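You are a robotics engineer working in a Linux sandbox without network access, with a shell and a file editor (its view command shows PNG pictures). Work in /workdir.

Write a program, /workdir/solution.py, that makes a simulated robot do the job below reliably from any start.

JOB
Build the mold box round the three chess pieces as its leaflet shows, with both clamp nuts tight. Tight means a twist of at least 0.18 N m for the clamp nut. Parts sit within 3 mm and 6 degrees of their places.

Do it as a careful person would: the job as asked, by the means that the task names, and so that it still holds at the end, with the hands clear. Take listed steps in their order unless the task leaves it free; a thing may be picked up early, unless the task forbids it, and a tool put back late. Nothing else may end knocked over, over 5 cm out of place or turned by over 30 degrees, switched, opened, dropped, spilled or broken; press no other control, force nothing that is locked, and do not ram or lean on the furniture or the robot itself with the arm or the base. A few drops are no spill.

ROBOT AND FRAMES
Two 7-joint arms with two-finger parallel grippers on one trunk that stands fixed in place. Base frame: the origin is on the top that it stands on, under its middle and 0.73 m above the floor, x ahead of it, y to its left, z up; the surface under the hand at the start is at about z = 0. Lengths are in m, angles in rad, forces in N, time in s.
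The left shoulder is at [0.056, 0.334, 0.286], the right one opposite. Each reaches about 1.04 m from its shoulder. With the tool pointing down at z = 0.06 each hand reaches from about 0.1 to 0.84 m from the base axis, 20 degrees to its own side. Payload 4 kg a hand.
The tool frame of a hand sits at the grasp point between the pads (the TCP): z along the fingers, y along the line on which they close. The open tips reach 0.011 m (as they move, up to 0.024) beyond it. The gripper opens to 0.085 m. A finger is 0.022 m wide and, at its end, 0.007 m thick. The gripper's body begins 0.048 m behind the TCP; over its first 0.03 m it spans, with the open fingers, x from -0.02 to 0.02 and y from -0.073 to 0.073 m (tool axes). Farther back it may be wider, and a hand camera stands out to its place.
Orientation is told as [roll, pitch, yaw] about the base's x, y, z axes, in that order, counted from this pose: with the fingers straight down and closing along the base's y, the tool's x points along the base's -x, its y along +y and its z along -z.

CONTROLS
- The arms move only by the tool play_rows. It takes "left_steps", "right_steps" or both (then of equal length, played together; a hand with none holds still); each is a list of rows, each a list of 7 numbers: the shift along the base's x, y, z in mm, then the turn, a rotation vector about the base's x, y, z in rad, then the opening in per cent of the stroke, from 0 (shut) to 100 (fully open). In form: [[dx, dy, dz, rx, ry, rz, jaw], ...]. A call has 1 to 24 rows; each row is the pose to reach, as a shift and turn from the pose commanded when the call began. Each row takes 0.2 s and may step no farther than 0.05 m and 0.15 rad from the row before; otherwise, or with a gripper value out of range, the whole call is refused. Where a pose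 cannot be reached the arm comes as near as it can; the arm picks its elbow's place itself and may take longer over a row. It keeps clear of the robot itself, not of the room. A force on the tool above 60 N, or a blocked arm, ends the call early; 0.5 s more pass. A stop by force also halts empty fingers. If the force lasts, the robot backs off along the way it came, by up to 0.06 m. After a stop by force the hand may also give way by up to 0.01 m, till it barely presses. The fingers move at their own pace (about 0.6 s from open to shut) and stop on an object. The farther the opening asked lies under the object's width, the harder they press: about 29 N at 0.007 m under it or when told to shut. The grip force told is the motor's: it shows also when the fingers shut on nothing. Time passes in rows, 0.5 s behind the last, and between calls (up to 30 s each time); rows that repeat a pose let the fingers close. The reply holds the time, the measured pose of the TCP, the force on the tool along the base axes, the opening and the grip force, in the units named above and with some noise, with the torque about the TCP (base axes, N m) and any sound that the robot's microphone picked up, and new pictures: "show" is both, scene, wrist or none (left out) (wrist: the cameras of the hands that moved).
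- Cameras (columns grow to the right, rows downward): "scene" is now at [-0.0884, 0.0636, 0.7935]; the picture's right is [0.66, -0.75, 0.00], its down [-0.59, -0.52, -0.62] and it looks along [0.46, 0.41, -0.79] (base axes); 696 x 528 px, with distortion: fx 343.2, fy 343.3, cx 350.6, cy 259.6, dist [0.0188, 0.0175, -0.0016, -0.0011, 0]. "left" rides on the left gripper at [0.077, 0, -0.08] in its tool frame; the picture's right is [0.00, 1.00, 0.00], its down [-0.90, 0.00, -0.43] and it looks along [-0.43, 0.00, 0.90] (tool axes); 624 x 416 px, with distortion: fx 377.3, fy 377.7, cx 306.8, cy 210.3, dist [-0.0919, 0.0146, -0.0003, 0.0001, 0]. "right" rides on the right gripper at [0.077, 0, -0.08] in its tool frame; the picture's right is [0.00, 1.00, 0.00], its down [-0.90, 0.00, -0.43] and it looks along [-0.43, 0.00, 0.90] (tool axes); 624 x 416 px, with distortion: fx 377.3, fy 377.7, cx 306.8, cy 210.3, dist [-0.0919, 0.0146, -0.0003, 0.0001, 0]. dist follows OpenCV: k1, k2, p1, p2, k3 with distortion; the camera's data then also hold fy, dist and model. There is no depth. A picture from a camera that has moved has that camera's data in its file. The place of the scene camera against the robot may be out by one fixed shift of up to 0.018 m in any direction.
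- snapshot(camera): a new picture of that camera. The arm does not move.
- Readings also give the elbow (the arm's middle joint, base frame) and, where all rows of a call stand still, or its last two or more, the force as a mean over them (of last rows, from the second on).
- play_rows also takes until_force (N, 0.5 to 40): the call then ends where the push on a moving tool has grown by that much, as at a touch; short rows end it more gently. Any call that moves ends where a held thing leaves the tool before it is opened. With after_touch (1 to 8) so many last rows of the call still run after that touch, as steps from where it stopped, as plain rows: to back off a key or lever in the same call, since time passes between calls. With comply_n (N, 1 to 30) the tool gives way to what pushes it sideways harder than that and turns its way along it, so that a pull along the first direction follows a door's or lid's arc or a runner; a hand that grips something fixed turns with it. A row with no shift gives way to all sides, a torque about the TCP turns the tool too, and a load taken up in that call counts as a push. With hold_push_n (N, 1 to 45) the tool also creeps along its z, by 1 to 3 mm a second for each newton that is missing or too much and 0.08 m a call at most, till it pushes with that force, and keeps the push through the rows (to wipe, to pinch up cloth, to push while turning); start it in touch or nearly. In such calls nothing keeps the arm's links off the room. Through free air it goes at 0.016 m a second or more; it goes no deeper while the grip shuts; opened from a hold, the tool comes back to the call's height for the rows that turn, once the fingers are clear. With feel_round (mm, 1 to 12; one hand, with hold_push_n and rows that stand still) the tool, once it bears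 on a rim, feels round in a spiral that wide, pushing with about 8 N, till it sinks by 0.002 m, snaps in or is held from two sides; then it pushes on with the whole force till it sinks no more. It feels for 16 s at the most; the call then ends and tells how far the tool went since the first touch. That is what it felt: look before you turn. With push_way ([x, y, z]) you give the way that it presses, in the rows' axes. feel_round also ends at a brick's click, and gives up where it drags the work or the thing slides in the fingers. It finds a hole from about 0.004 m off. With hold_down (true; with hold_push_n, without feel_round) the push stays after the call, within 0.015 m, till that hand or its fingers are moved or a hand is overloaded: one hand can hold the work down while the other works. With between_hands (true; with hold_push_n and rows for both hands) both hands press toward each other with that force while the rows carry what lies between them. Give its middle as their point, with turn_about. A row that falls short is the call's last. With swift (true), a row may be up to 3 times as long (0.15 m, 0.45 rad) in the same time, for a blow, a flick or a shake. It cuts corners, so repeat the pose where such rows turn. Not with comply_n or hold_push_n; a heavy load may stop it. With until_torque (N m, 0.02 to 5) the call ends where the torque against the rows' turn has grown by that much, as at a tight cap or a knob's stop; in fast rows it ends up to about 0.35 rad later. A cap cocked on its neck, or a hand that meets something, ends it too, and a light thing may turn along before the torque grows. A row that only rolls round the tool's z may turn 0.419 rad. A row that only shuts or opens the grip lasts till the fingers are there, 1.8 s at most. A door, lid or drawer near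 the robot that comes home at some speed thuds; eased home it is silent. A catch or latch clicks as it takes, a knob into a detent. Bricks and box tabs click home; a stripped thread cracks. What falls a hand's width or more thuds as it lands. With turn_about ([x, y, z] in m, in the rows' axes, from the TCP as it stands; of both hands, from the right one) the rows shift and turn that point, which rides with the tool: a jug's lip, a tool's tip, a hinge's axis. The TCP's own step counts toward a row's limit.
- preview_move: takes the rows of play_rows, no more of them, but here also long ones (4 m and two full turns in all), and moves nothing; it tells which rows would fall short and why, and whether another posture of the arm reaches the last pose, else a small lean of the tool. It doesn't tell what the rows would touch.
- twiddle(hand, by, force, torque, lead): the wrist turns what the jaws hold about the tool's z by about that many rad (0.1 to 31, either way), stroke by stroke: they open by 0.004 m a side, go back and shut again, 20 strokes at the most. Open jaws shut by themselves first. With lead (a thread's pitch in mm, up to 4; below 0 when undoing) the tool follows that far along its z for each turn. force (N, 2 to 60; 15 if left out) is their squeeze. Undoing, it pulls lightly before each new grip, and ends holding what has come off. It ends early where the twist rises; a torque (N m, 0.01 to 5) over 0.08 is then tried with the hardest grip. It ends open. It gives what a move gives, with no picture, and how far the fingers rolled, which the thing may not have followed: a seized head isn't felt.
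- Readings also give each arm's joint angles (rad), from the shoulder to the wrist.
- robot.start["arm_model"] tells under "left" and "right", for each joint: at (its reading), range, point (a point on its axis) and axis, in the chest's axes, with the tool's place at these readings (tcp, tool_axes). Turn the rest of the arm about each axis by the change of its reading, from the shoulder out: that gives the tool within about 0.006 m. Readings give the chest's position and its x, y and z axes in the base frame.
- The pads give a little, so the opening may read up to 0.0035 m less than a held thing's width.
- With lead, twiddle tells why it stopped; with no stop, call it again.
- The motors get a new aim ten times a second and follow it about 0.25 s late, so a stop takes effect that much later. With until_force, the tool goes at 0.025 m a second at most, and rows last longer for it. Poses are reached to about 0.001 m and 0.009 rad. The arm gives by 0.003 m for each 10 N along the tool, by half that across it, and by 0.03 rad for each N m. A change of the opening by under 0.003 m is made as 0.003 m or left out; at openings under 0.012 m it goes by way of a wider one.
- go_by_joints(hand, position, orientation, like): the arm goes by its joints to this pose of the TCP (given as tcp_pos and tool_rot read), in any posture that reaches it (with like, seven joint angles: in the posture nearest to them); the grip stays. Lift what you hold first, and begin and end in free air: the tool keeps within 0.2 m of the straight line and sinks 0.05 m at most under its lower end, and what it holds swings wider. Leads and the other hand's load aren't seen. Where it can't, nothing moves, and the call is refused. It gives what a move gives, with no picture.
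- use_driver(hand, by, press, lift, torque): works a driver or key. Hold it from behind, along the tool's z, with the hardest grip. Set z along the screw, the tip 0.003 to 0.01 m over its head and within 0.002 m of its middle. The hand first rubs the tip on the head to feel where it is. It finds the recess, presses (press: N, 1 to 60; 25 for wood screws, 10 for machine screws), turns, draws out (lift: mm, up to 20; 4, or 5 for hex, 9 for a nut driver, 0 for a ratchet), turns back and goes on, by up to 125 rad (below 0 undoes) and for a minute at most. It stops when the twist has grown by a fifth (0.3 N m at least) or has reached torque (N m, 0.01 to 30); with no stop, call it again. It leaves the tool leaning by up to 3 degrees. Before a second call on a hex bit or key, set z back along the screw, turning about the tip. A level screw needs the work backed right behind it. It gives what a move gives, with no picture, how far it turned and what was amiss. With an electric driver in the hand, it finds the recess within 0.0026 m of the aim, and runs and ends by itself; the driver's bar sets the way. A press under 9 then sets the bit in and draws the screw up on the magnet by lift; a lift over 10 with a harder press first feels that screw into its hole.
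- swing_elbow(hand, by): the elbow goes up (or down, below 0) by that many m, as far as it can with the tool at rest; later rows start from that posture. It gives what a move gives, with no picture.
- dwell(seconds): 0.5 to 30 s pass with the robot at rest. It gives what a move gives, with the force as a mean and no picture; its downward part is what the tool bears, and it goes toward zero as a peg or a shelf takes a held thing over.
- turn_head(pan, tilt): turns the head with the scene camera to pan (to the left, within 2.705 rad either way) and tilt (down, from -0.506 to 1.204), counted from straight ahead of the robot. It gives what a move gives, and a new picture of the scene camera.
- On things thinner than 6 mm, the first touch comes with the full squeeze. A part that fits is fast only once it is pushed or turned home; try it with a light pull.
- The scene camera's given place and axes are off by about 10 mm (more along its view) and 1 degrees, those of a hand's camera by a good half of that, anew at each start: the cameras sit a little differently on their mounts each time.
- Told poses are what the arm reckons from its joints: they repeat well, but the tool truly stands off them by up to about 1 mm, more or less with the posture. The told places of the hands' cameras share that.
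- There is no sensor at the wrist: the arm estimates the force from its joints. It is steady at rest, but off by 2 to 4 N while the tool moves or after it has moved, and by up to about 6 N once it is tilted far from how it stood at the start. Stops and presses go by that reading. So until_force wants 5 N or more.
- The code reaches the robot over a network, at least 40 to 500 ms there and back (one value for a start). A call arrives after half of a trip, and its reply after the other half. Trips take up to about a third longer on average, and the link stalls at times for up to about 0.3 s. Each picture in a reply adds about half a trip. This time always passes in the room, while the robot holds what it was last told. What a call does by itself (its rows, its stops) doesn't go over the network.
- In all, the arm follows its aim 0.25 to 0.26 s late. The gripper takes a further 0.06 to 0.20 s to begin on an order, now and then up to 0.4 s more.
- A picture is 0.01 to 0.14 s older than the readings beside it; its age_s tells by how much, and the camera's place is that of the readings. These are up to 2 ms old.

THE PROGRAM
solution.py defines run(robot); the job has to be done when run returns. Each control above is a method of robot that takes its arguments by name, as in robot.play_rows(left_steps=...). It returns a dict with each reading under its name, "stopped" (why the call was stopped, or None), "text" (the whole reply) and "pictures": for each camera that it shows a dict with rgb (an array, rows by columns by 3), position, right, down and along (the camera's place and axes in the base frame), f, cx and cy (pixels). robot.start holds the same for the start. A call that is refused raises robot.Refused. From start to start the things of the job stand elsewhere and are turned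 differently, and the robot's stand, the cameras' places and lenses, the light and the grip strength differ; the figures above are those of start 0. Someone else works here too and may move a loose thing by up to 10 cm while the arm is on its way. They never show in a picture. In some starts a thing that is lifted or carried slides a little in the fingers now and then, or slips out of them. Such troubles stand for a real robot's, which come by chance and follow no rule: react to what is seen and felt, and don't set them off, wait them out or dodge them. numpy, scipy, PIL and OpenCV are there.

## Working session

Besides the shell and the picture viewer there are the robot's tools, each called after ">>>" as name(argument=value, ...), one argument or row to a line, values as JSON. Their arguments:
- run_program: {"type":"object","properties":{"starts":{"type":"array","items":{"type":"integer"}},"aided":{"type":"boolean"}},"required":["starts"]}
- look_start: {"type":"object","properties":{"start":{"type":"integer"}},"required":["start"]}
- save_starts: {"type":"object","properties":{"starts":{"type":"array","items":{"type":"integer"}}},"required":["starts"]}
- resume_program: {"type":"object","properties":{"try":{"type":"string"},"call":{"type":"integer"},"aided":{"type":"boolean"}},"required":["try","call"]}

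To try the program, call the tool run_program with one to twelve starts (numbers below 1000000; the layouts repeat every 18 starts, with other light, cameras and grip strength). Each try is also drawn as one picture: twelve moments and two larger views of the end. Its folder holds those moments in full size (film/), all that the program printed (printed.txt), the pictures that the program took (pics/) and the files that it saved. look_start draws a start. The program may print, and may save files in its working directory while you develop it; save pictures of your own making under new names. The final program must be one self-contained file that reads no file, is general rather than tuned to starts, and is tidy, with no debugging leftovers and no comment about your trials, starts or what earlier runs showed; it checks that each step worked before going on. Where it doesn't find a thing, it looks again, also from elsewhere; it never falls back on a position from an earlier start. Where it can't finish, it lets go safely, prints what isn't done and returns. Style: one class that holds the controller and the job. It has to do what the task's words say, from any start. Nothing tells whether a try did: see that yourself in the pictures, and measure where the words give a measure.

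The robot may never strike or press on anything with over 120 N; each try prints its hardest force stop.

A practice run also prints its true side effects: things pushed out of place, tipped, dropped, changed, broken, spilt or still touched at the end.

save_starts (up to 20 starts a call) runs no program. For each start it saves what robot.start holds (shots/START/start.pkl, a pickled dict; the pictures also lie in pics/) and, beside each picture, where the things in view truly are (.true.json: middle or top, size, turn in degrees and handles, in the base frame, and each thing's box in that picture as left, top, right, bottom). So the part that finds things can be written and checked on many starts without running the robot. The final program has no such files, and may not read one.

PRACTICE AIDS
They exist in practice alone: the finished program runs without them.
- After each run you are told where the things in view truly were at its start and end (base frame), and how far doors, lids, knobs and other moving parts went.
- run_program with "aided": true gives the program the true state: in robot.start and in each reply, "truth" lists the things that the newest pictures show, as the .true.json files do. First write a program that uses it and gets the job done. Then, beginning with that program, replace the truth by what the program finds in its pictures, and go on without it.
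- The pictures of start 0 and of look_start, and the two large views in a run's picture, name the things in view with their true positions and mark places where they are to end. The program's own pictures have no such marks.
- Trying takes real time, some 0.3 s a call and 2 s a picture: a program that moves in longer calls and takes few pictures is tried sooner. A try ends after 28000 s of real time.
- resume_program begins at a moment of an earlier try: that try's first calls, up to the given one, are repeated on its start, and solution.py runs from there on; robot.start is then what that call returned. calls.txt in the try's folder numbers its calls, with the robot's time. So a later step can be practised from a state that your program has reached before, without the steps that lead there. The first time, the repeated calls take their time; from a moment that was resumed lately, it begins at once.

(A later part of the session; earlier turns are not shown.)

```bash
cd /workdir; sed -n 1,520p src/50_class.py
```

```text
# ----------------------------------------------------------------------------
# The job
# ----------------------------------------------------------------------------

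FLIGHT = 0.112          # the least height of the hand and its load on their way, above the studs
HIGH = 0.42             # a height from which the arm may go by its joints, above the leaflets
MOST_LEAN = 1.08        # rad from straight down that the tool may lean
TOUCH = 9               # N that end a careful descent
KIT_RADIUS = 0.55       # how far from the base the kit's parts are looked for
CRANK_OPENING = 0.036   # m between the pads as they swing round a nut
PITCH = 1.0             # mm a turn, of the studs' thread
SNUG, TIGHT, FIRM = 0.12, 0.18, 0.21    # N m: a nut that bears, the least that will do, and the aim
SETBACKS = 16           # how many steps may go wrong before the job is given up
ROUNDS, TIME_LIMIT = 120, 3600          # the most steps and seconds that it may take


class MoldBoxBuilder:
    """The controller and the job. A step that goes wrong raises RuntimeError and is tried anew."""

    def __init__(self, robot):
        self.robot = robot
        self.readings = dict(robot.start)
        chest = pose_of(robot.start["chest position"], np.array(robot.start["chest axes"]).T)
        self.arms = {hand: arm_of(robot.start["arm_model"][hand], chest) for hand in HANDS}
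        self.trunk, self.feet = trunk_cloud(self.arms.values()), trunk_bodies(self.arms.values())
        self.parked = {hand: self.arm_cloud(hand) for hand in HANDS}
        self.jaws = {hand: STROKE for hand in HANDS}
        self.casts = {camera: [] for camera in HANDS + ("scene",)}
        self.mounts = {}
        self.active = None
        self.load = None
        self.table, self.base = thing_of("table", np.eye(4)), thing_of("base", np.eye(4))
        self.seats = leaflet_seats(self.base)
        self.things, self.overview, self.album = [], [], []
        self.area = np.zeros((0, 2))
        self.last_seen = {}
        self.failed = []
        self.upset = False
        self.clamped = self.tight = False

    # ---- Controller ----

    def call(self, control, **arguments):
        try:
            reply = getattr(self.robot, control)(**arguments)
        except self.robot.Refused as refusal:
            raise RuntimeError(f"{control} was refused: {refusal}") from refusal
        self.readings.update(reply)
        return reply

    def tool(self, hand):
        return pose_of(self.readings[hand + "_tcp_pos"], tool_rotation(*self.readings[hand + "_tool_rot"][::-1]))

    def joints(self, hand):
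        return np.array(self.readings[hand + "_joint angles"])

    def width(self, hand):
        return self.readings[hand + "_gripper_width"]

    def row(self, hand, pose, opening):
        step = step_between(self.tool(hand), pose)
        return np.r_[1000 * step[:3], step[3:], 100 * opening / STROKE].tolist()

    def play(self, hand, poses, **options):
        """Plays one row for each pose; tells whether the hand got to the last."""
        for batch in np.array_split(np.array(poses), (len(poses) + 23) // 24):
            rows = [self.row(hand, pose, self.jaws[hand]) for pose in batch]
            stopped = self.call("play_rows", **{hand + "_steps": rows}, **options)["stopped"]
            if stopped or (np.abs(step_between(self.tool(hand), batch[-1])) > [0.005] * 3 + [0.04] * 3).any():
                return False
        return True

    def follow_path(self, hand, path, stride=0.03):
        return self.play(hand, paced(path, stride, True) + path[-1:])

    def move(self, hand, goal, stride=0.03):
        return self.follow_path(hand, line(self.tool(hand), goal), stride)

    def descend(self, hand, goal, stride=0.005):
        """Goes straight to a pose, or to where the hand or its load first bears on something."""
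        return self.play(hand, paced(line(self.tool(hand), goal), stride, False), until_force=TOUCH)

    def at_height(self, hand, z):
        return shifted(self.tool(hand), UP * (z - self.tool(hand)[2, 3]))

    def set_jaws(self, hand, opening):
        self.jaws[hand] = min(opening, STROKE)
        self.play(hand, [self.tool(hand)] * 2)

    def hand_boxes(self, hand):
        return gripper_boxes(self.load.width if self.load else self.jaws[hand])

    def flight(self):
        return max([FLIGHT] + [height_of(KINDS[part.kind], part.pose)[1] + 0.012 for part in self.things if part.astray])

    def headroom(self, hand, pose):
        """How far the hand and its load are above the height of flight."""
        low = lowest(pose, self.hand_boxes(hand))
        if self.load:
            low = min(low, height_of(KINDS[self.load.kind], pose @ self.load.grip)[0])
        return low - self.flight()

    def rise(self, hand):
        """Takes the hand straight up to the height of flight."""
        short = -self.headroom(hand, self.tool(hand))
        if short > 0.002:
            self.move(hand, shifted(self.tool(hand), UP * short), 0.015)

    def arm_cloud(self, hand):
        tool, elbow = self.tool(hand), self.readings[hand + "_elbow"]
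        wrist = carry(tool, (0, 0, -0.31))
        return np.vstack([rod(self.arms[hand].shoulder, elbow, 0.07), rod(elbow, wrist, 0.06),
                          rod(wrist, carry(tool, (0, 0, -0.08)), 0.11)])

    def cloud(self, hand=None, without=(), above=-1.0):
        """Points on all that a hand could run into while the other one is parked."""
        points = np.vstack([carry(thing.pose, KINDS[thing.kind].cloud) for thing in all_but(self.things, without)]
                           + [self.trunk] + [self.parked[other] for other in HANDS if hand not in (None, other)])
        return points[points[:, 2] > above]

    def forearm_clear(self, hand, joints):
        elbow, wrist = chain(self.arms[hand], joints)[0][[3, 5]]
        return min(elbow[2], wrist[2]) > 0.34 or all(
            distance_to_line(carry(leaflet.pose, KINDS["leaflet"].cloud), elbow, wrist) > 0.062
            for leaflet in self.known("leaflet"))

    def passable(self, hand, path, cloud):
        """Whether the joints can follow a path without turning the arm over, and with all of it in the clear."""
        arm, joints, boxes = self.arms[hand], self.joints(hand), self.hand_boxes(hand)
        least, most_roll = min(slack(arm, joints) - 0.01, 0.05), max(abs(joints[2]) + 0.2, 1.9)
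        for pose in path:
            joints = follow(arm, joints, pose, 6)
            if slack(arm, joints) < least or abs(joints[2]) > most_roll or not self.forearm_clear(hand, joints):
                return False
        poses = path[::2] + path[-1:]
        gaps = [box_gap(pose, boxes, cloud) for pose in poses]
        if self.load:
            gaps = np.minimum(gaps, [box_gap(pose @ self.load.grip, KINDS[self.load.kind].box, cloud) for pose in poses])
        return min(gaps) >= min(0.012, gaps[0] - 0.002, gaps[-1] - 0.002)

    def find_route(self, hand, goal):
        start, cloud = self.tool(hand), self.cloud(hand, above=FLIGHT - 0.01)
        floor = max(pose[2, 3] - self.headroom(hand, pose) for pose in (start, goal))
        for height, extra_turn, pivot in product((floor, floor + 0.07, floor + 0.19), (0, 2 * np.pi, -2 * np.pi),
                                                 (None, self.arms[hand].shoulder)):
            path = route(start, goal, height, extra_turn, pivot)
            if self.passable(hand, path, cloud):
                return path
        return None

    def bearing(self, hand, pose):
        """The direction from a shoulder to the wrist, kept off the mast between the arms."""
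        bearing = np.arctan2(*(carry(pose, (0, 0, -0.31)) - self.arms[hand].shoulder)[1::-1])
        return max(bearing, -1.2) if hand == "left" else min(bearing, 1.2)

    def resting_pose(self, hand, bearing, radius, yaw):
        return pose_of(self.arms[hand].shoulder * [1, 1, 0] + [radius * np.cos(bearing), radius * np.sin(bearing), HIGH],
                       tool_rotation(yaw))

    def swing(self, hand, bearing, radius):
        """Goes by the joints to an easy posture high up; tells whether the robot found a way."""
        pose = self.resting_pose(hand, bearing, radius, bearing + np.pi)
        try:
            self.call("go_by_joints", hand=hand, position=pose[:3, 3].tolist(), orientation=tool_angles(pose).tolist(),
                      like=upright_posture(self.arms[hand], pose).tolist())
        except RuntimeError:
            return False
        return True

    def unwind(self, hand, bearing, radius=0.4):
        """Goes high up and from there to an easy posture at a bearing, in short stages if need be."""
        pose = self.tool(hand)
        first = self.bearing(hand, pose)
        if pose[2, 3] < HIGH - 0.02:
            high = self.resting_pose(hand, first, 0.4, tool_angles(pose)[2])
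            self.follow_path(hand, self.find_route(hand, high) or route(pose, high, HIGH, 0))
        if self.tool(hand)[2, 3] > HIGH - 0.03 and not self.swing(hand, bearing, radius):
            for stage in np.linspace(first, bearing, int(abs(bearing - first) / 1.2) + 2)[:-1]:
                self.swing(hand, stage, 0.28)
            self.swing(hand, bearing, radius)

    def travel(self, hand, goal):
        """Takes a hand through free air to a pose, with the other hand parked."""
        if self.active not in (None, hand):
            self.park(self.active)
        self.active = hand
        self.rise(hand)
        for _ in range(3):
            self.check_load(hand)
            path = self.find_route(hand, goal)
            arrived = path is not None and self.follow_path(hand, path, 0.03 if self.load else 0.045)
            self.check_load(hand)
            if arrived:
                if abs(self.joints(hand)[2]) > 0.5:
                    self.call("swing_elbow", hand=hand, by=0.3)
                return
            if path and self.readings["stopped"]:
                met = np.argmin([np.abs(step_between(self.tool(hand), pose)).sum() for pose in path])
                self.follow_path(hand, [self.tool(hand)] + path[met::-1])
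                raise RuntimeError(f"the {hand} arm met something on its way")
            self.unwind(hand, self.bearing(hand, goal))
        raise RuntimeError(f"the {hand} hand found no way")

    def park(self, hand):
        self.rise(hand)
        self.unwind(hand, 1.6 if hand == "left" else -1.6, 0.27)
        self.parked[hand], self.active = self.arm_cloud(hand), None

    def strain(self, hand, pose, opening, cloud, least=0.001):
        """How awkward a pose is for the joints and how cramped (infinite where it can't be had), and its posture."""
        joints = upright_posture(self.arms[hand], pose)
        margin = slack(self.arms[hand], joints)
        gap = box_gap(pose, gripper_boxes(opening), cloud) if margin > 0.08 and self.forearm_clear(hand, joints) else 0
        return 0.08 / margin + 0.004 / gap if gap > least else np.inf, joints

    def effort(self, hand, joints):
        """How far a hand has to go and to turn for a posture."""
        return 0.06 * np.abs(joints - self.joints(hand)).max() + (0.3 if self.active not in (None, hand) else 0)

    # ---- Looking ----

    def look(self, camera, picture=None):
        picture = picture or self.robot.snapshot(camera=camera)["pictures"][camera]
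        self.casts[camera].append(colour_cast(picture["rgb"]))
        view = view_of(picture, np.median(self.casts[camera], axis=0))
        view.camera, view.pose = camera, view.told @ self.mounts.get(camera, np.eye(4))
        if camera in HANDS:
            view.fingers, view.yaw = [(finger_mesh(self.width(camera)), self.tool(camera))], tool_angles(self.tool(camera))[2]
        return view

    def look_round(self):
        """Pictures of the whole table from the head."""
        return [self.look("scene", self.call("turn_head", pan=pan, tilt=1.0)["pictures"]["scene"])
                for pan in (0.75, 0.0, -0.75)]

    def bodies(self, *without):
        if self.load:
            self.load.pose = self.tool(self.active) @ self.load.grip
        return [body_of(thing) for thing in all_but(self.things + [self.load], without) if thing] + self.feet

    def vantages(self, hand, target, distance, unlike, aslant):
        """Poses from which a hand's camera sees a point, best first, from other sides than some earlier views."""
        cloud, found = self.cloud(hand, above=FLIGHT - 0.01), []
        for slant in sorted((0.0, 0.3, -0.3, 0.6, -0.6, 0.9, -0.9), key=lambda slant: abs(slant - aslant)):
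            for yaw in np.arange(0.15, 2 * np.pi, np.pi / 8):
                pose = aimed_tool(target, distance * (1 + 0.4 * slant ** 2), yaw, slant)
                pose = shifted(pose, (carry(pose, CAMERA_AT) - target) * max(0, -self.headroom(hand, pose))
                               / (carry(pose, CAMERA_AT) - target)[2])
                cost, joints = self.strain(hand, pose, STROKE, cloud, 0.02)
                camera = carry(pose, CAMERA_AT)
                if cost < np.inf and distance_to_line(cloud, 0.6 * target + 0.4 * camera, camera) > 0.025:
                    cost += sum(np.exp(3 * np.cos(yaw - view.yaw) - 3) for view in unlike)
                    found.append((cost + abs(slant - aslant) + self.effort(hand, joints), pose))
            if len(found) >= 10:
                break
        return sorted(found, key=lambda option: option[0])

    def look_at(self, target, distance, hands=None, unlike=(), aslant=0.0):
        """A picture of a point from the hand that is best placed for it, or None."""
        options = [(cost, hand, pose) for hand in hands or ([self.active] if self.load else self.mounts)
                   for cost, pose in self.vantages(hand, target, distance, unlike, aslant)[:2]]
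        loaded = self.load
        for _, hand, pose in sorted(options, key=lambda option: option[0])[:2]:
            try:
                self.travel(hand, pose)
                return self.look(hand)
            except RuntimeError as trouble:
                if loaded and not self.load:
                    raise
                print(trouble)
        return None

    def looks_at(self, target, distance, count, aslant=0.0, earlier=()):
        """Some earlier pictures of a point, and so many more from other sides."""
        views = list(earlier)
        for _ in range(count):
            view = self.look_at(target, distance, unlike=views, aslant=aslant)
            views += [view] if view else []
        return views

    def fit_holder(self, holder, view, pose, doubt, reaches=(8, 4, 2.5)):
        """Fits the rack by its walls, or the base with its posts and frame; under a held frame, with all its parts."""
        things = self.riders(holder) or [holder]
        if holder is self.base:
            covered = self.load and self.load.kind == "frame"
            things = [holder] + [part for part in self.riders(holder) if covered or part.kind in ("post", "frame")]
        return fit([view], mesh_on(holder.pose, things), pose, doubt, self.bodies(*things), reaches)

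    def find_base(self, view):
        """The base's pose as one picture shows it, from afar or with a camera yet to be calibrated."""
        pose = search([view], KINDS["base"], [body_of(leaflet) for leaflet in self.known("leaflet")])[0]
        if np.cos(yaw_of(pose) - yaw_of(self.base.pose)) < 0:
            pose = pose @ flat_pose(0, 0, 0, np.pi)
        results = []
        for yaw in (0,) if any(seat.part for seat in self.seats) else (0, np.pi):
            rough = self.fit_holder(self.base, view, pose @ flat_pose(0, 0, 0, yaw), doubt_of(12, 12, 1, 4), (16, 12, 6))
            results.append(self.fit_holder(self.base, view, rough.pose, doubt_of(5, 5, 2, 2), (6, 3, 2.5)))
        return min(results, key=lambda result: result.miss)

    def calibrate(self):
        """Finds how each hand's camera sits on its mount, from looks at the base from all round."""
        sightings, self.album = [], []
        for hand in HANDS:
            views = []
            for along in (0.05, -0.05, 0.03, -0.03, 0.0, 0.0):
                view = self.look_at(carry(self.base.pose, (along, 0, 0)), 0.27 + 0.01 * len(views), [hand], views)
                if view is None:
                    break
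                views.append(view)
                result = self.find_base(view)
                if result.support > 0.7:
                    self.album.append(view)
                    sightings.append((hand, view.told, inverse(view.pose) @ result.pose))
                    self.base.pose = levelled(result.pose, 0)
                if sum(sighting[0] == hand for sighting in sightings) == 4:
                    break
        if len(sightings) < 3:
            raise RuntimeError("the mold base was not seen well enough")
        self.base.pose, mounts, error = solve_mounts(sightings, self.base.pose)
        if error > 0.002:
            raise RuntimeError("the looks at the mold base don't agree")
        self.mounts = mounts
        for view in self.album:
            view.pose = view.told @ mounts[view.camera]

    def get_bearings(self):
        """Finds the leaflets and the base from the head, then calibrates the hand cameras."""
        for hand in HANDS:
            self.move(hand, self.at_height(hand, HIGH))
            self.park(hand)
        self.things, self.overview = [], self.look_round()
        for _ in range(4):
            pose, score = search(self.overview, KINDS["leaflet"], self.bodies())
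            if score < 0.6:
                break
            result = fit(self.overview, KINDS["leaflet"].mesh, pose, doubt_of(25, 0.5, 0.3, 10), self.bodies(), (16, 10, 6, 3))
            self.things.append(thing_of("leaflet", result.pose))
        self.base.pose, score = search(self.overview, KINDS["base"], self.bodies())
        if score < 0.25:
            raise RuntimeError("the mold base is not in sight")
        self.things.append(self.base)
        self.call("turn_head", pan=float(np.arctan2(*self.base.pose[1::-1, 3])), tilt=1.0)
        self.calibrate()

    def survey(self):
        """Looks over the table round the base till all the kit is found."""
        for name in ("frame", "rack"):
            self.locate(name, self.overview + self.album)
        for view in self.album:
            self.notice(view)
        for target in self.lookouts(self.base.pose[:3, 3])[1:]:
            if not any(self.missing(seat.kind) for seat in self.seats):
                break
            view = self.look_at(target, 0.42)
            if view:
                self.album.append(view)
                for name in ("frame", "rack"):
                    self.locate(name, [view])
                self.notice(view)
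        for leaflet in self.known("leaflet"):
            results = [fit(self.album, KINDS["leaflet"].mesh, leaflet.pose @ flat_pose(*shift), doubt_of(15, 0.5, 0.3, 3),
                           self.bodies(leaflet), (16, 8, 4, 2.5)) for shift in ((0, 0), *circle(0.015, sides=4))]
            best = max(results, key=lambda result: result.support)
            if best.support > 0.35:
                leaflet.pose = best.pose
        standing = [thing for thing in self.things if thing.kind in ("base", "rack", "frame", "post") or (
            thing.kind in PARTS[IVORY] and sum(agreement(view, *body_of(thing))[0] > 0.6 for view in self.album) > 1)]
        self.area = np.vstack([carry(thing.pose, KINDS[thing.kind].mesh.points)[:, :2] for thing in standing])

    def near_kit(self, point):
        return -0.05 < point[0] < 0.8 and np.linalg.norm(point[:2] - self.base.pose[:2, 3]) < KIT_RADIUS

    def lookouts(self, centre):
        """Points of the table round the base to look at, nearest to a centre first."""
        points = [centre * [1, 1, 0] + [0.2 * i, 0.24 * j, 0] for i, j in product(range(-4, 5), repeat=2)]
        points = [point for point in points if self.near_kit(point)]
        return sorted(points, key=lambda point: np.linalg.norm(point - centre) + (point[0] < 0.02))

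    def locate(self, name, views):
        """Finds the rack or the frame, if it is still missing, roughly in some pictures; then measures it."""
        pose, score = (None, 0) if self.known(name) else search(views, KINDS[name], self.bodies())
        views = self.looks_at(pose[:3, 3], 0.33, 2) if score > 0.3 else []
        pose, score = search(views, KINDS[name], self.bodies()) if views else (None, 0)
        if score > 0.4:
            self.things += (fit_rack if name == "rack" else fit_frame)(views, pose, self.bodies())
        if not self.known("rest"):
            self.things += [thing_of("rest", levelled(frame.pose, 0)) for frame in self.known("frame")]
        self.album += views

    # ---- Keeping track of things ----

    def known(self, kind):
        return [thing for thing in self.things if thing.kind == kind]

    def loose(self, kind):
        return all_but(self.known(kind), [seat.part for seat in self.seats])

    def riders(self, holder):
        """The parts that sit in the base or in the rack."""
        if holder is self.base:
            return [seat.part for seat in self.seats if seat.part]
        return [wall for name in PARTS[ORANGE] for wall in self.loose(name) if not wall.astray]

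    def spare(self, kind):
        return len(self.known(kind)) - sum(seat.kind == kind for seat in self.seats)

    def missing(self, kind):
        return self.spare(kind) < 0

    def forget(self, part):
        self.things, self.last_seen[part.kind] = all_but(self.things, [part]), middle_of(part)

    def review(self, view, colour):
        """Brings the small loose parts of a colour up to date with a picture."""
        names = SMALL_PARTS[colour]
        for part in [part for name in names for part in self.loose(name) if not part.astray]:
            distance = np.linalg.norm(middle_of(part) - view.pose[:3, 3])
            score, seen = agreement(view, *body_of(part), self.bodies(part))
            if seen < 0.7 or (score > 0.8 and distance > 1.1 * part.seen_from) or distance > 0.6:
                continue
            pixel = project(view, carry(part.pose, KINDS[part.kind].cloud.mean(0)))
            found = recognise(view, pixel, names, part.pose[2, 3], self.bodies(part))
            if found:
                adopt(part, view, *found)
            elif score < 0.5 or (distance < 0.3 and not part.sure):
                self.forget(part)

    def notice(self, view):
        """Reviews the small loose parts in a picture, and takes note of new ones that stand on the table."""
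        for colour, names in SMALL_PARTS.items():
            self.review(view, colour)
            for pixel in blobs(view, colour, self.bodies()):
                found = recognise(view, pixel, names, 0.0, self.bodies())
                if found and self.near_kit(found[1][:3, 3]) and all(
                        box_gap(thing.pose, KINDS[thing.kind].box, carry(found[1], [(0, 0, 0.003)])) > 0.006
                        for thing in self.things if thing.kind not in ("leaflet", "frame", "rest")):
                    self.things.append(thing_of(None, np.eye(4)))
                    adopt(self.things[-1], view, *found)

    def seek(self, name):
        """Looks for a part, near where it was last seen, then farther off and from other sides."""
        colour = next(colour for colour, names in PARTS.items() if name in names)
        centre, views = self.last_seen.get(name, self.base.pose[:3, 3]), []
        for part in [part for other in SMALL_PARTS.get(colour, ()) for part in self.loose(other)]:
            if not part.sure and np.linalg.norm(middle_of(part) - centre) < 0.15:
                self.forget(part)
        for part in [part for other in SMALL_PARTS.get(colour, ()) if self.spare(other) > 0 for part in self.loose(other)]:
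            for view in self.looks_at(middle_of(part), 0.22, 1, 0.3):
                self.notice(view)
            if not self.missing(name):
                return
        for distance in (0.38, 0.3):
            tried = []
            for target in [centre * [1, 1, 0]] + self.lookouts(centre):
                view = self.look_at(target, distance, unlike=views[-2:])
                if view is None:
                    continue
                views.append(view)
                if colour not in SMALL_PARTS:
                    self.locate("frame" if name == "frame" else "rack", [view])
                for spot in sorted((on_level(view, pixel, 0.02) for pixel in blobs(view, colour, self.bodies())),
                                   key=lambda spot: np.linalg.norm(spot - centre)):
                    names = [other for other in PARTS[colour] if self.missing(other)]
                    new = self.near_kit(spot) and all(np.linalg.norm(spot - other) > 0.03 for other in tried)
                    if names and new and len(tried) < 8:
                        tried.append(spot)
                        ends = [on_level(view, project(view, spot), z) for z in (0, 0.08)]
                        self.examine(names, np.linspace(*ends, 64))
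                if not any(self.missing(other) for other in PARTS[colour]):
                    return
            if not self.missing(name):
                return
        raise RuntimeError(f"no {name} was found")

    def examine(self, names, spots, part=None):
        """Looks from three sides at what lies near a row of spots, or at a known part, and takes note of it."""
        target = spots[np.abs(spots[:, 2] - 0.02).argmin()]
        distance = 0.2 + 1.2 * max(0, KINDS[names[-1]].half.max() - 0.04)
        colour = next(colour for colour in PARTS if names[0] in PARTS[colour])
        views, guesses = self.looks_at(target, distance, 1, 0.6), []
        if not part and views and shows_nothing(views[0], spots, colour, self.bodies()):
            return
        views = self.looks_at(target, distance, 2, 0.6, views)
        if part:
            self.forget(part)
            guesses = [part.pose]
        elif colour == ORANGE:
            guesses = [pose_at(slot) for slot in self.stops(names[0], np.eye(3), [])]
        found = len(views) > 1 and make_out(views, names, spots, self.bodies(), guesses)
        if found and all(np.linalg.norm(middle_of(other) - middle_of(thing_of(*found))) > 0.005
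                         for name in names for other in self.known(name)):
            self.settle(*found)

    def settle(self, name, pose):
        """Takes note of a part: it is in a free seat, or in the rack, or stands upright, or else it is astray."""
        kind, part = KINDS[name], thing_of(name, pose)
        upright = min((pose @ way for way in kind.turns), key=tilt_of)
        seats = [seat for seat in self.seats if seat.kind == name and seat.part is None
                 and apart(upright, pose_at(seat)) < 0.004
                 and abs(upright[2, 3] - seat.pose[2, 3]) < 0.003 + seat.stop * seat.threaded]
        slots = [slot for rack in self.known("rack") if "wall" in name for slot in rack_places(rack, name, np.eye(3))
                 if np.abs((inverse(pose_at(slot)) @ upright)[1:3, 3]).max() < 0.003 and apart(upright, pose_at(slot)) < 0.04]
        if tilt_of(upright) < 0.1 and seats:
            seats[0].part, part.pose = part, pose_at(seats[0])
        elif tilt_of(upright) < 0.1 and slots:
            part.pose = pose_at(slots[0]) @ flat_pose((inverse(pose_at(slots[0])) @ upright)[0, 3], 0)
        elif name == "frame":
            part.pose = upright
        elif tilt_of(upright) < 0.1 and "wall" not in name:
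            part.pose = grounded(kind, levelled(upright))
        else:
            part.astray = part.sure = True
        self.things.append(part)

    def track(self, holder, view, guess=None):
        """Brings the pose of the base or the rack, and of the parts in it, up to date; tells whether it was seen."""
        start = holder.pose if guess is None else guess
        for doubt, count in ((doubt_of(1, 0.4, 0.1, 0.15), 40), (doubt_of(3, 0.4, 0.1, 1.5), 120)):
```

```bash
cd /workdir; sed -n 521,1001p src/50_class.py
```

```text
            result = self.fit_holder(holder, view, start, doubt)
            if result.support > 0.55 and result.firmness > (0.45 if holder is self.base else 0.33) and result.count >= count:
                pose = levelled(result.pose, 0)
                for part in self.riders(holder):
                    part.pose = pose @ inverse(holder.pose) @ part.pose
                holder.pose = pose
                return True
        return False

    def watch_base(self, views):
        """Adds a picture of the whole base to some views; the base is searched for if it has been moved."""
        for distance in (0.3, 0.36, 0.42):
            view = self.look_at(self.base.pose[:3, 3], distance, unlike=views)
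            if view is not None:
                views.append(view)
                if self.track(self.base, view) or self.track(self.base, view, levelled(self.find_base(view).pose, 0)):
                    return view
        raise RuntimeError("the mold base was not found")

    def sits(self, seat, view):
        """Whether a picture shows a seat's part in place, or None where too little of it is in sight."""
        part, others = seat.part, self.bodies(seat.part)
        if "wall" in seat.kind:
            return shows_wall(view, part, others)
        result = fit([view], KINDS[seat.kind].face, part.pose, doubt_of(1.5, 0.5, 0.5, 1.5), others, (6, 3, 2.5))
        if result.count < 40:
            return None
        return bool(result.support > 0.45 and apart(result.pose, part.pose) < 0.0025)

    def inspect(self):
        """Looks at the parts on the base; a seat whose part is plainly not in it is free again."""
        seats, views = [seat for seat in self.seats if seat.part], []
        verdicts = [[] for _ in seats]
        for _ in range(3):
            view = self.watch_base(views)
            for seat, said in zip(seats, verdicts):
                said.append(True in said or self.sits(seat, view))
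            if all(True in said or False not in said for said in verdicts):
                return
        for seat, said in zip(seats, verdicts):
            if True not in said and said.count(False) >= 2:
                print(f"a {seat.kind} is not in its seat")
                self.forget(seat.part)
                seat.part, self.clamped, self.tight = None, False, False

    # ---- Planning ----

    def hover_over(self, kind, pose, grasp, width):
        """The tool's pose over a grasp, high enough for the part to clear everything."""
        low = min(lowest(pose @ grasp, gripper_boxes(width)), height_of(kind, pose)[0])
        return shifted(pose @ grasp, UP * (self.flight() - low))

    def handling(self, hand, kind, pose, grasp, width, cloud):
        """The strain of holding a part at a pose in this grasp and of the way up from there, and the posture."""
        opening = min(width + kind.room, STROKE)
        cost, joints = self.strain(hand, pose @ grasp, opening, cloud)
        if cost < np.inf:
            cost = max(cost, self.strain(hand, self.hover_over(kind, pose, grasp, width), opening, cloud)[0])
        return cost, joints

    def mistrust(self, hand, pose):
        """How like a grasp is to those that went wrong."""
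        return sum(np.exp(4 * np.trace(pose[:3, :3].T @ other[:3, :3]) - 12) for used, other in self.failed
                   if used == hand and apart(pose, other) < 0.02)

    def plan(self, parts, places, gone=(), enough=0.0):
        """The easiest way to take one of the parts to one of the places, or None; a cost under `enough` will do."""
        kind, grasps = KINDS[parts[0].kind], grasps_of(parts[0].kind)
        ways = [(place, place.pose @ way) for place in places for way in kind.turns]
        ends = [shifted(place.holder.pose @ way, UP * place.stop) for place, way in ways]
        leans = np.array([leans_of(grasps, end, 0, 0.01 if place.threaded else MOST_LEAN, 0.1)
                          for end, (place, _) in zip(ends, ways)])
        picks, memo, best = [], {}, SimpleNamespace(cost=np.inf)
        for part, hand in product(parts, self.mounts):
            floor = height_of(kind, part.pose)[0] if part.astray else 0
            cloud = self.cloud(hand, [part, *gone])
            for twist in [0] if part.astray else kind.twists:
                costs = leans_of(grasps, part.pose, floor, MOST_LEAN, 0.7) + grasps.poor + 4 * abs(twist)
                bounds, twist = costs + leans.min(0) + 0.4, flat_pose(0, 0, 0, twist)
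                picks += [(bounds[k], costs[k], hand, part, twist, cloud, k) for k in np.flatnonzero(bounds < np.inf)]
        for bound, cost, hand, part, twist, cloud, k in sorted(picks, key=lambda pick: pick[0]):
            if best.cost <= max(bound, enough):
                break
            grasp, width = grasps.poses[k], grasps.widths[k]
            strain, joints = self.handling(hand, kind, part.pose @ twist, grasp, width, cloud)
            if strain == np.inf:
                continue
            cost += strain + self.effort(hand, joints) + self.mistrust(hand, part.pose @ twist @ grasp)
            for w in np.argsort(leans[:, k]):
                if cost + leans[w, k] + 0.2 >= best.cost:
                    break
                key = hand, id(part), ((ends[w] @ grasp).round(3) + 0.0).tobytes()
                if key not in memo:
                    memo[key] = self.handling(hand, kind, ends[w], grasp, width, cloud)
                strain, posture = memo[key]
                total = cost + leans[w, k] + strain + (0.04 * np.abs(posture - joints).max() if strain < np.inf else 0)
                if total < best.cost:
                    best = SimpleNamespace(cost=total, hand=hand, part=part, grasp=twist @ grasp, twist=twist,
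                                           width=width, place=ways[w][0], way=ways[w][1])
        return best if best.cost < np.inf else None

    def plan_for(self, parts, seats):
        """A plan to take a part to a seat, or else to a stop from where it can be brought nearer to one."""
        name, goals = parts[0].kind, list(seats)
        plan = self.plan(parts, seats) if "wall" in name or not parts[0].astray else None
        gone = parts if len(parts) == 1 else []
        for stance in KINDS[name].stances if plan is None else ():
            stops = [stop for stop in self.stops(name, stance, gone)
                     if self.plan([thing_of(name, pose_at(stop), stop.astray)], goals, gone, 9)]
            plan = self.plan(parts, stops) if stops else None
            if plan:
                break
            goals += stops
        return plan

    def stops(self, name, stance, gone):
        """Free places where a part can be put down in a stance: a wall on edge in the rack, all else on the table."""
        kind, racks, upright = KINDS[name], self.known("rack"), stance[2, 2] > 0.9
        if "wall" in name and abs(stance[2, 1]) < 0.5:
            places, cloud = [place for rack in racks for place in rack_places(rack, name, stance)], self.cloud(None, gone + racks)
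        else:
            cloud = self.cloud(None, gone)
            yaws = [0] if upright and len(kind.turns) == ROUND else np.arange(6) * np.pi / 3
            places = [place_of(name, self.table, resting(kind, turn((0, 0, yaw)) @ stance, (*spot, 0)), astray=not upright)
                      for spot in self.free_spots(cloud) for yaw in yaws]
        return [place for place in places if box_gap(pose_at(place), kind.box, cloud) > 0.008]

    def free_spots(self, cloud):
        """A few points of the table among the kit's things that have room round them and are easy to reach."""
        grid = np.dstack(np.meshgrid(*map(np.arange, self.area.min(0), self.area.max(0), (0.015, 0.015)))).reshape(-1, 2)
        grid = grid[Delaunay(self.area).find_simplex(grid) >= 0]
        room = KDTree(cloud[cloud[:, 2] < 0.15, :2]).query(grid)[0]
        reach = np.abs([np.linalg.norm(grid - arm.shoulder[:2], axis=1) - 0.45 for arm in self.arms.values()])
        costs, spots = np.where(room > 0.03, reach.min(0) + 0.3 * reach.max(0) - 5 * room.clip(0, 0.08), np.inf), []
        while len(spots) < 6 and costs.min() < np.inf:
            spots.append(grid[costs.argmin()])
            costs[np.linalg.norm(grid - spots[-1], axis=1) < 0.07] = np.inf
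        return spots

    # ---- Handling ----

    def measure(self, part, view):
        """Brings a part's pose up to date from close by; tells whether it is sure."""
        if part.astray:
            part.sure = shows_part(view, part, self.bodies(part))
        elif part.kind == "frame":
            result = fit([view], *body_of(part), doubt_of(4, 2, 3, 3), self.bodies(part), axes=part.pose)
            part.sure = result.support > 0.6
            if part.sure:
                part.pose = grounded(KINDS["frame"], result.pose)
        elif "wall" in part.kind:
            part.sure = self.track(self.known("rack")[0], view)
        self.notice(view)
        part.doubts += not part.sure
        if part.doubts >= 3:
            self.forget(part)
        return part.sure and any(thing is part for thing in self.things)

    def approach(self, seats):
        """Hovers over a part for one of the seats; returns the plan once a close look bears it out, else None."""
        name, kind = seats[0].kind, KINDS[seats[0].kind]
        parts = [part for part in self.loose(name) if part.astray][:1] or self.loose(name)
        plan = self.plan_for(parts, seats)
        if plan is None:
            for part in parts:
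                self.forget(part)
            raise RuntimeError(f"there is no way to take the {name}")
        for _ in range(4):
            part, hand = plan.part, plan.hand
            self.jaws[hand] = min(plan.width + kind.room, STROKE)
            self.travel(hand, self.hover_over(kind, part.pose, plan.grasp, plan.width))
            tried = hand, part.pose @ plan.grasp
            if not self.measure(part, self.look(hand)) or part.kind != name:
                self.failed.append(tried)
                return None
            plan = self.plan([part], seats if any(plan.place is seat for seat in seats) else [plan.place])
            if plan is None:
                return None
            step = step_between(self.tool(hand), self.hover_over(kind, part.pose, plan.grasp, plan.width))
            if plan.hand == hand and np.linalg.norm(step[:3]) < 0.02 and np.linalg.norm(step[3:]) < 0.3:
                return plan
        return None

    def check_load(self, hand):
        if self.load and self.width(hand) < self.load.width - 0.0042:
            name, self.load = self.load.kind, None
            self.last_seen[name] = self.tool(hand)[:3, 3] * [1, 1, 0]
            raise RuntimeError(f"the {name} slipped out of the fingers")

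    def reach_round(self, hand, part, grasp):
        """Lets the open fingers down round a part."""
        goal = part.pose @ grasp
        self.descend(hand, goal)
        if np.linalg.norm(self.tool(hand)[:3, 3] - goal[:3, 3]) > 0.0035:
            raise RuntimeError(f"the fingers did not get round the {part.kind}")

    def grip(self, plan):
        """Comes down between the pads' planes, looks once more and shuts the fingers on a part."""
        hand, part, kind = plan.hand, plan.part, KINDS[plan.part.kind]
        goal = part.pose @ plan.grasp
        way = UP - goal[2, 1] * goal[:3, 1]
        clear = height_of(kind, part.pose)[1] + 0.012 - lowest(goal, gripper_boxes(plan.width))
        self.jaws[hand] = min(plan.width + kind.room, STROKE)
        self.move(hand, self.hover_over(kind, part.pose, plan.grasp, plan.width))
        self.descend(hand, shifted(goal, way * clear / way[2]), 0.01)
        if not shows_part(self.look(hand), part, self.bodies(part)):
            raise RuntimeError(f"the {part.kind} is not where it was")
        self.reach_round(hand, part, plan.grasp)
        self.set_jaws(hand, 0)
        if not -0.0042 < self.width(hand) - plan.width < 0.002:
            raise RuntimeError(f"the fingers did not close on the {part.kind}")

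    def pick(self, plan):
        """Takes a part up. One that can't be taken is forgotten, so that it is looked for anew."""
        hand, part = plan.hand, plan.part
        self.failed.append((hand, part.pose @ plan.grasp))
        try:
            self.grip(plan)
        finally:
            self.forget(part)
        self.failed.pop()
        part.pose = part.pose @ plan.twist
        holder, depth = self.table, 0.0
        if "wall" in part.kind and not part.astray:
            holder, depth = self.known("rack")[0], (RACK_TOP - RACK_FLOOR) / 1000
        part.home = place_of(part.kind, holder, inverse(holder.pose) @ part.pose, depth, astray=part.astray)
        part.grip = part.taken = inverse(self.tool(hand)) @ part.pose
        self.load, part.width = part, plan.width
        self.rise(hand)
        self.check_load(hand)

    def feel_grip(self, hand, view):
        """Brings the load's pose in the fingers up to date; it is taken to have slid only where that is plain."""
        part, tool = self.load, self.tool(hand)
        face, others, pads = face_of(part), self.bodies(part), tool @ pose_of((0, 0, 0.018))
        result = fit([view], face, tool @ part.taken, np.array([1.5, 0.8, 0.4, 2, 3, 2]) / 1000, others, axes=tool)
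        if part.width > 0.01 and result.miss > 0.3:
            slid = min((fit([view], face, pads @ nudge([0, 0, slide, 0, swing, 0]) @ inverse(pads) @ tool @ part.taken,
                            np.array([2, 0.8, 3, 4, 80, 4]) / 1000, others, (10, 5, 2.5), pads)
                        for slide, swing in product((0.002, 0.007, 0.012), (0, -0.14, 0.14))), key=lambda fitted: fitted.miss)
            if slid.count >= 60 and slid.support > 0.5 and slid.miss < result.miss - 0.11:
                result = slid
                part.grip = part.taken = inverse(tool) @ slid.pose
        if result.support > 0.5 and result.firmness > 0.4:
            part.grip = inverse(tool) @ result.pose
        return result

    def insert(self, hand, place, way):
        """Lets the load down into a seat or a slot, from right above it."""
        part, holder, high = self.load, place.holder, self.tool(hand)[2, 3]

        def goal(height, aside=0.0):
            across = pose_at(place)[:3, 1] * aside
            return shifted(holder.pose @ way, UP * height + across) @ inverse(part.grip)

        def seated():
            self.check_load(hand)
            short, run = self.tool(hand)[2, 3] - goal(place.stop)[2, 3], place.depth - place.stop
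            return short < min(run / 2, max(0.005, run / 4))

        for aside in (0, 0, 0) if holder is self.base else (0, 0.0015, -0.0015, 0.003, -0.003):
            for height in (place.depth + 0.012, place.depth + 0.004):
                view = self.look(hand)
                if not self.track(holder, view) and holder is self.base and height > place.depth + 0.01:
                    self.watch_base([])
                    self.travel(hand, shifted(goal(0), UP * (high - goal(0)[2, 3])))
                    view = self.look(hand)
                    self.track(holder, view)
                self.feel_grip(hand, view)
                self.descend(hand, goal(height, aside), 0.01)
                self.check_load(hand)
            self.descend(hand, goal(place.stop - 0.0015, aside), 0.003)
            if not seated() and holder is self.base:
                self.play(hand, [self.tool(hand)] * 2, hold_push_n=TOUCH, feel_round=3, push_way=[0, 0, -1])
                self.descend(hand, self.at_height(hand, goal(place.stop - 0.0015)[2, 3]), 0.003)
            if seated():
                return
            self.move(hand, self.at_height(hand, high), 0.012)
            self.check_load(hand)
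        raise RuntimeError(f"the {part.kind} did not go into its place")

    def lower(self, hand, goal):
        """Lets the load down to a pose of the tool, or till it bears on something."""
        if self.descend(hand, shifted(goal, UP * 0.02), 0.01):
            self.descend(hand, shifted(goal, UP * -0.0015), 0.003)
        self.check_load(hand)

    def release(self, hand, pose):
        part, self.load = self.load, None
        part.pose, part.sure, part.seen_from, part.doubts = pose, False, np.inf, 0
        self.things.append(part)
        self.set_jaws(hand, part.width + KINDS[part.kind].room * 0.7)

    def deliver(self, hand, place, way):
        """Carries the load to a place and lets go of it there. One that was astray is to be looked over."""
        part, pose = self.load, place.holder.pose @ way
        self.travel(hand, self.hover_over(KINDS[part.kind], pose, inverse(part.grip), part.width))
        if place.depth:
            self.insert(hand, place, way)
        else:
            self.lower(hand, pose @ inverse(part.grip))
        if place.threaded:
            self.roll(hand, 0.5 * np.sign(self.joints(hand)[6] or 1), hold_push_n=6)
        self.release(hand, pose_at(place))
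        if place.holder is self.base:
            place.part = part
        part.astray = place.astray or (part.astray and place.holder is not self.base)

    def press_home(self, hand, seat):
        """Follows a wall that was let go in its grooves with the tips of the shut fingers, down to its full depth."""
        self.rise(hand)
        self.set_jaws(hand, 0)
        goal = shifted(self.tool(hand), UP * (WALL_TOP / 1000 - 0.001 - lowest(self.tool(hand), gripper_boxes(0))))
        self.descend(hand, goal, 0.01)
        if self.tool(hand)[2, 3] > goal[2, 3] + 0.003:
            seat.part.astray, seat.part = True, None
            raise RuntimeError(f"the {seat.kind} did not go all the way down")

    def let_go(self):
        """Frees the working hand. A part that is still in it goes back, or at least down where the hand is."""
        hand = self.active
        try:
            if self.load:
                self.deliver(hand, self.load.home, self.load.home.pose)
        except RuntimeError as trouble:
            print(trouble)
        if self.load:
            part = self.load
            self.lower(hand, shifted(self.tool(hand), -UP * (self.headroom(hand, self.tool(hand)) + self.flight())))
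            self.release(hand, self.tool(hand) @ part.grip)
            part.astray = True
        if hand:
            if self.jaws[hand] == 0:
                self.set_jaws(hand, self.width(hand) + 0.014)
            self.rise(hand)

    # ---- The clamp nuts ----

    def roll(self, hand, angle, **options):
        tool, count = self.tool(hand), int(abs(angle) / 0.3) + 1
        self.play(hand, [tool @ flat_pose(0, 0, 0, angle * (k + 1) / count) for k in range(count)], **options)

    def twiddle(self, hand, turns, torque):
        """Turns the nut between the fingers by so many turns, or till it takes a torque; tells whether it did."""
        left, way = 2 * np.pi * abs(turns), np.sign(turns)
        for _ in range(int(abs(turns)) + 2):
            reply = self.call("twiddle", hand=hand, by=float(way * min(left, 12.5)), force=25,
                              torque=torque, lead=float(way * PITCH))
            self.jaws[hand], left = self.width(hand), left - abs(reply["fingers rolled"])
            if reply["stopped"] and "twist" not in reply["stopped"]:
                raise RuntimeError(f"the nut could not be turned: {reply['stopped']}")
            if reply["stopped"] or left < 0.3:
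                break
        return bool(reply["stopped"])

    def take_nut(self, seat):
        """Brings open fingers round a nut on its stud; returns the hand."""
        kind = KINDS["nut"]
        plan = self.plan([seat.part], [seat])
        if not plan:
            raise RuntimeError("there is no way to the nut")
        self.jaws[plan.hand] = plan.width + 0.012
        for _ in range(3):
            self.travel(plan.hand, self.hover_over(kind, seat.part.pose, plan.grasp, plan.width))
            if self.track(self.base, self.look(plan.hand)):
                self.move(plan.hand, shifted(seat.part.pose @ plan.grasp, UP * 0.022))
                self.reach_round(plan.hand, seat.part, plan.grasp)
                return plan.hand
            self.watch_base([])
        raise RuntimeError("the mold box could not be made out over the nut")

    def screw_down(self, seat):
        """Turns a nut till it bears on the frame; returns the hand, whose open fingers are still round it."""
        hand = self.take_nut(seat)
        if not self.twiddle(hand, 9, SNUG):
            raise RuntimeError("the nut does not come down on the frame")
        return hand

    def crank(self, hand):
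        """One firm stroke on a nut. Pads that shut while the wrist is already rolling slip less on it."""
        self.set_jaws(hand, CRANK_OPENING)
        self.roll(hand, -0.5)
        start = self.tool(hand)
        rows = [self.row(hand, start @ flat_pose(0, 0, 0, angle), opening)
                for angle, opening in ((0.25, CRANK_OPENING), (0.5, 0), (0.75, 0), (1.0, 0))]
        self.call("play_rows", **{hand + "_steps": rows})
        self.set_jaws(hand, CRANK_OPENING)
        self.roll(hand, -0.5)

    def tighten(self, seat):
        """Tightens a nut; tells whether it was felt to take the twist that counts as tight."""
        hand = self.screw_down(seat)
        tight = self.twiddle(hand, 0.08, FIRM)
        for _ in range(4):
            if not tight:
                for _ in range(3):
                    self.crank(hand)
                tight = self.twiddle(hand, 0.04, TIGHT)
        self.rise(hand)
        return tight

    def clamp(self):
        """Tightens the nuts in turn; a single one would lever the frame up over the nearer wall."""
        first, second = self.seats[-2:]
        hand = self.screw_down(second)
        self.twiddle(hand, -0.4, SNUG)
        self.rise(hand)
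        self.tight = all([self.tighten(seat) for seat in (first, second, first)][1:])
        self.clamped = True

    # ---- The steps ----

    def fill(self, seats):
        """Brings a part to one of the seats, which are all of one kind, or one stop nearer to them."""
        plan = self.approach(seats)
        if plan is None:
            return
        hand, place = plan.hand, plan.place
        self.pick(plan)
        self.deliver(hand, place, plan.way)
        if place.threaded:
            self.twiddle(hand, 5, SNUG)
        elif place.stop:
            self.press_home(hand, place)
        self.rise(hand)
        if place.part:
            view = self.look(hand)
            if not (self.track(self.base, view) and self.sits(place, view)) or any(
                    self.sits(seat, view) is False for seat in all_but(self.seats, [place]) if seat.part):
                self.inspect()

    def advance(self):
        """Does the next thing that the job needs; tells whether there was one."""
        free = [seat for seat in self.seats if seat.part is None]
        unsure = [part for part in self.things if part.astray and not part.sure]
        if not self.mounts:
            self.get_bearings()
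        elif not len(self.area):
            self.survey()
        elif self.upset:
            self.let_go()
            self.inspect()
        elif unsure:
            self.examine([unsure[0].kind], np.tile(middle_of(unsure[0]), (64, 1)), unsure[0])
        elif free and self.missing(free[0].kind):
            self.seek(free[0].kind)
        elif free:
            self.fill([seat for seat in free if seat.kind == free[0].kind])
        elif not self.clamped:
            self.clamp()
            self.inspect()
        else:
            return False
        self.upset = False
        return True

    def run(self):
        troubles = []
        for _ in range(ROUNDS):
            try:
                if self.readings["t"] > TIME_LIMIT or not self.advance():
                    break
            except (RuntimeError, ValueError, cv2.error) as trouble:
                print(trouble)
                troubles.append(str(trouble))
                self.upset = True
                if len(troubles) >= SETBACKS or troubles[-4:] == 4 * troubles[-1:]:
                    break
        try:
            self.let_go()
            if self.active:
                self.park(self.active)
        except RuntimeError as trouble:
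            print(trouble)
        undone = [f"a {seat.kind} is not in place" for seat in self.seats if seat.part is None]
        undone += [] if self.tight else ["the clamp nuts were not felt to be tight"]
        print("Not done: " + "; ".join(undone) if undone else "The mold box is built and clamped.")


def run(robot):
    MoldBoxBuilder(robot).run()
```

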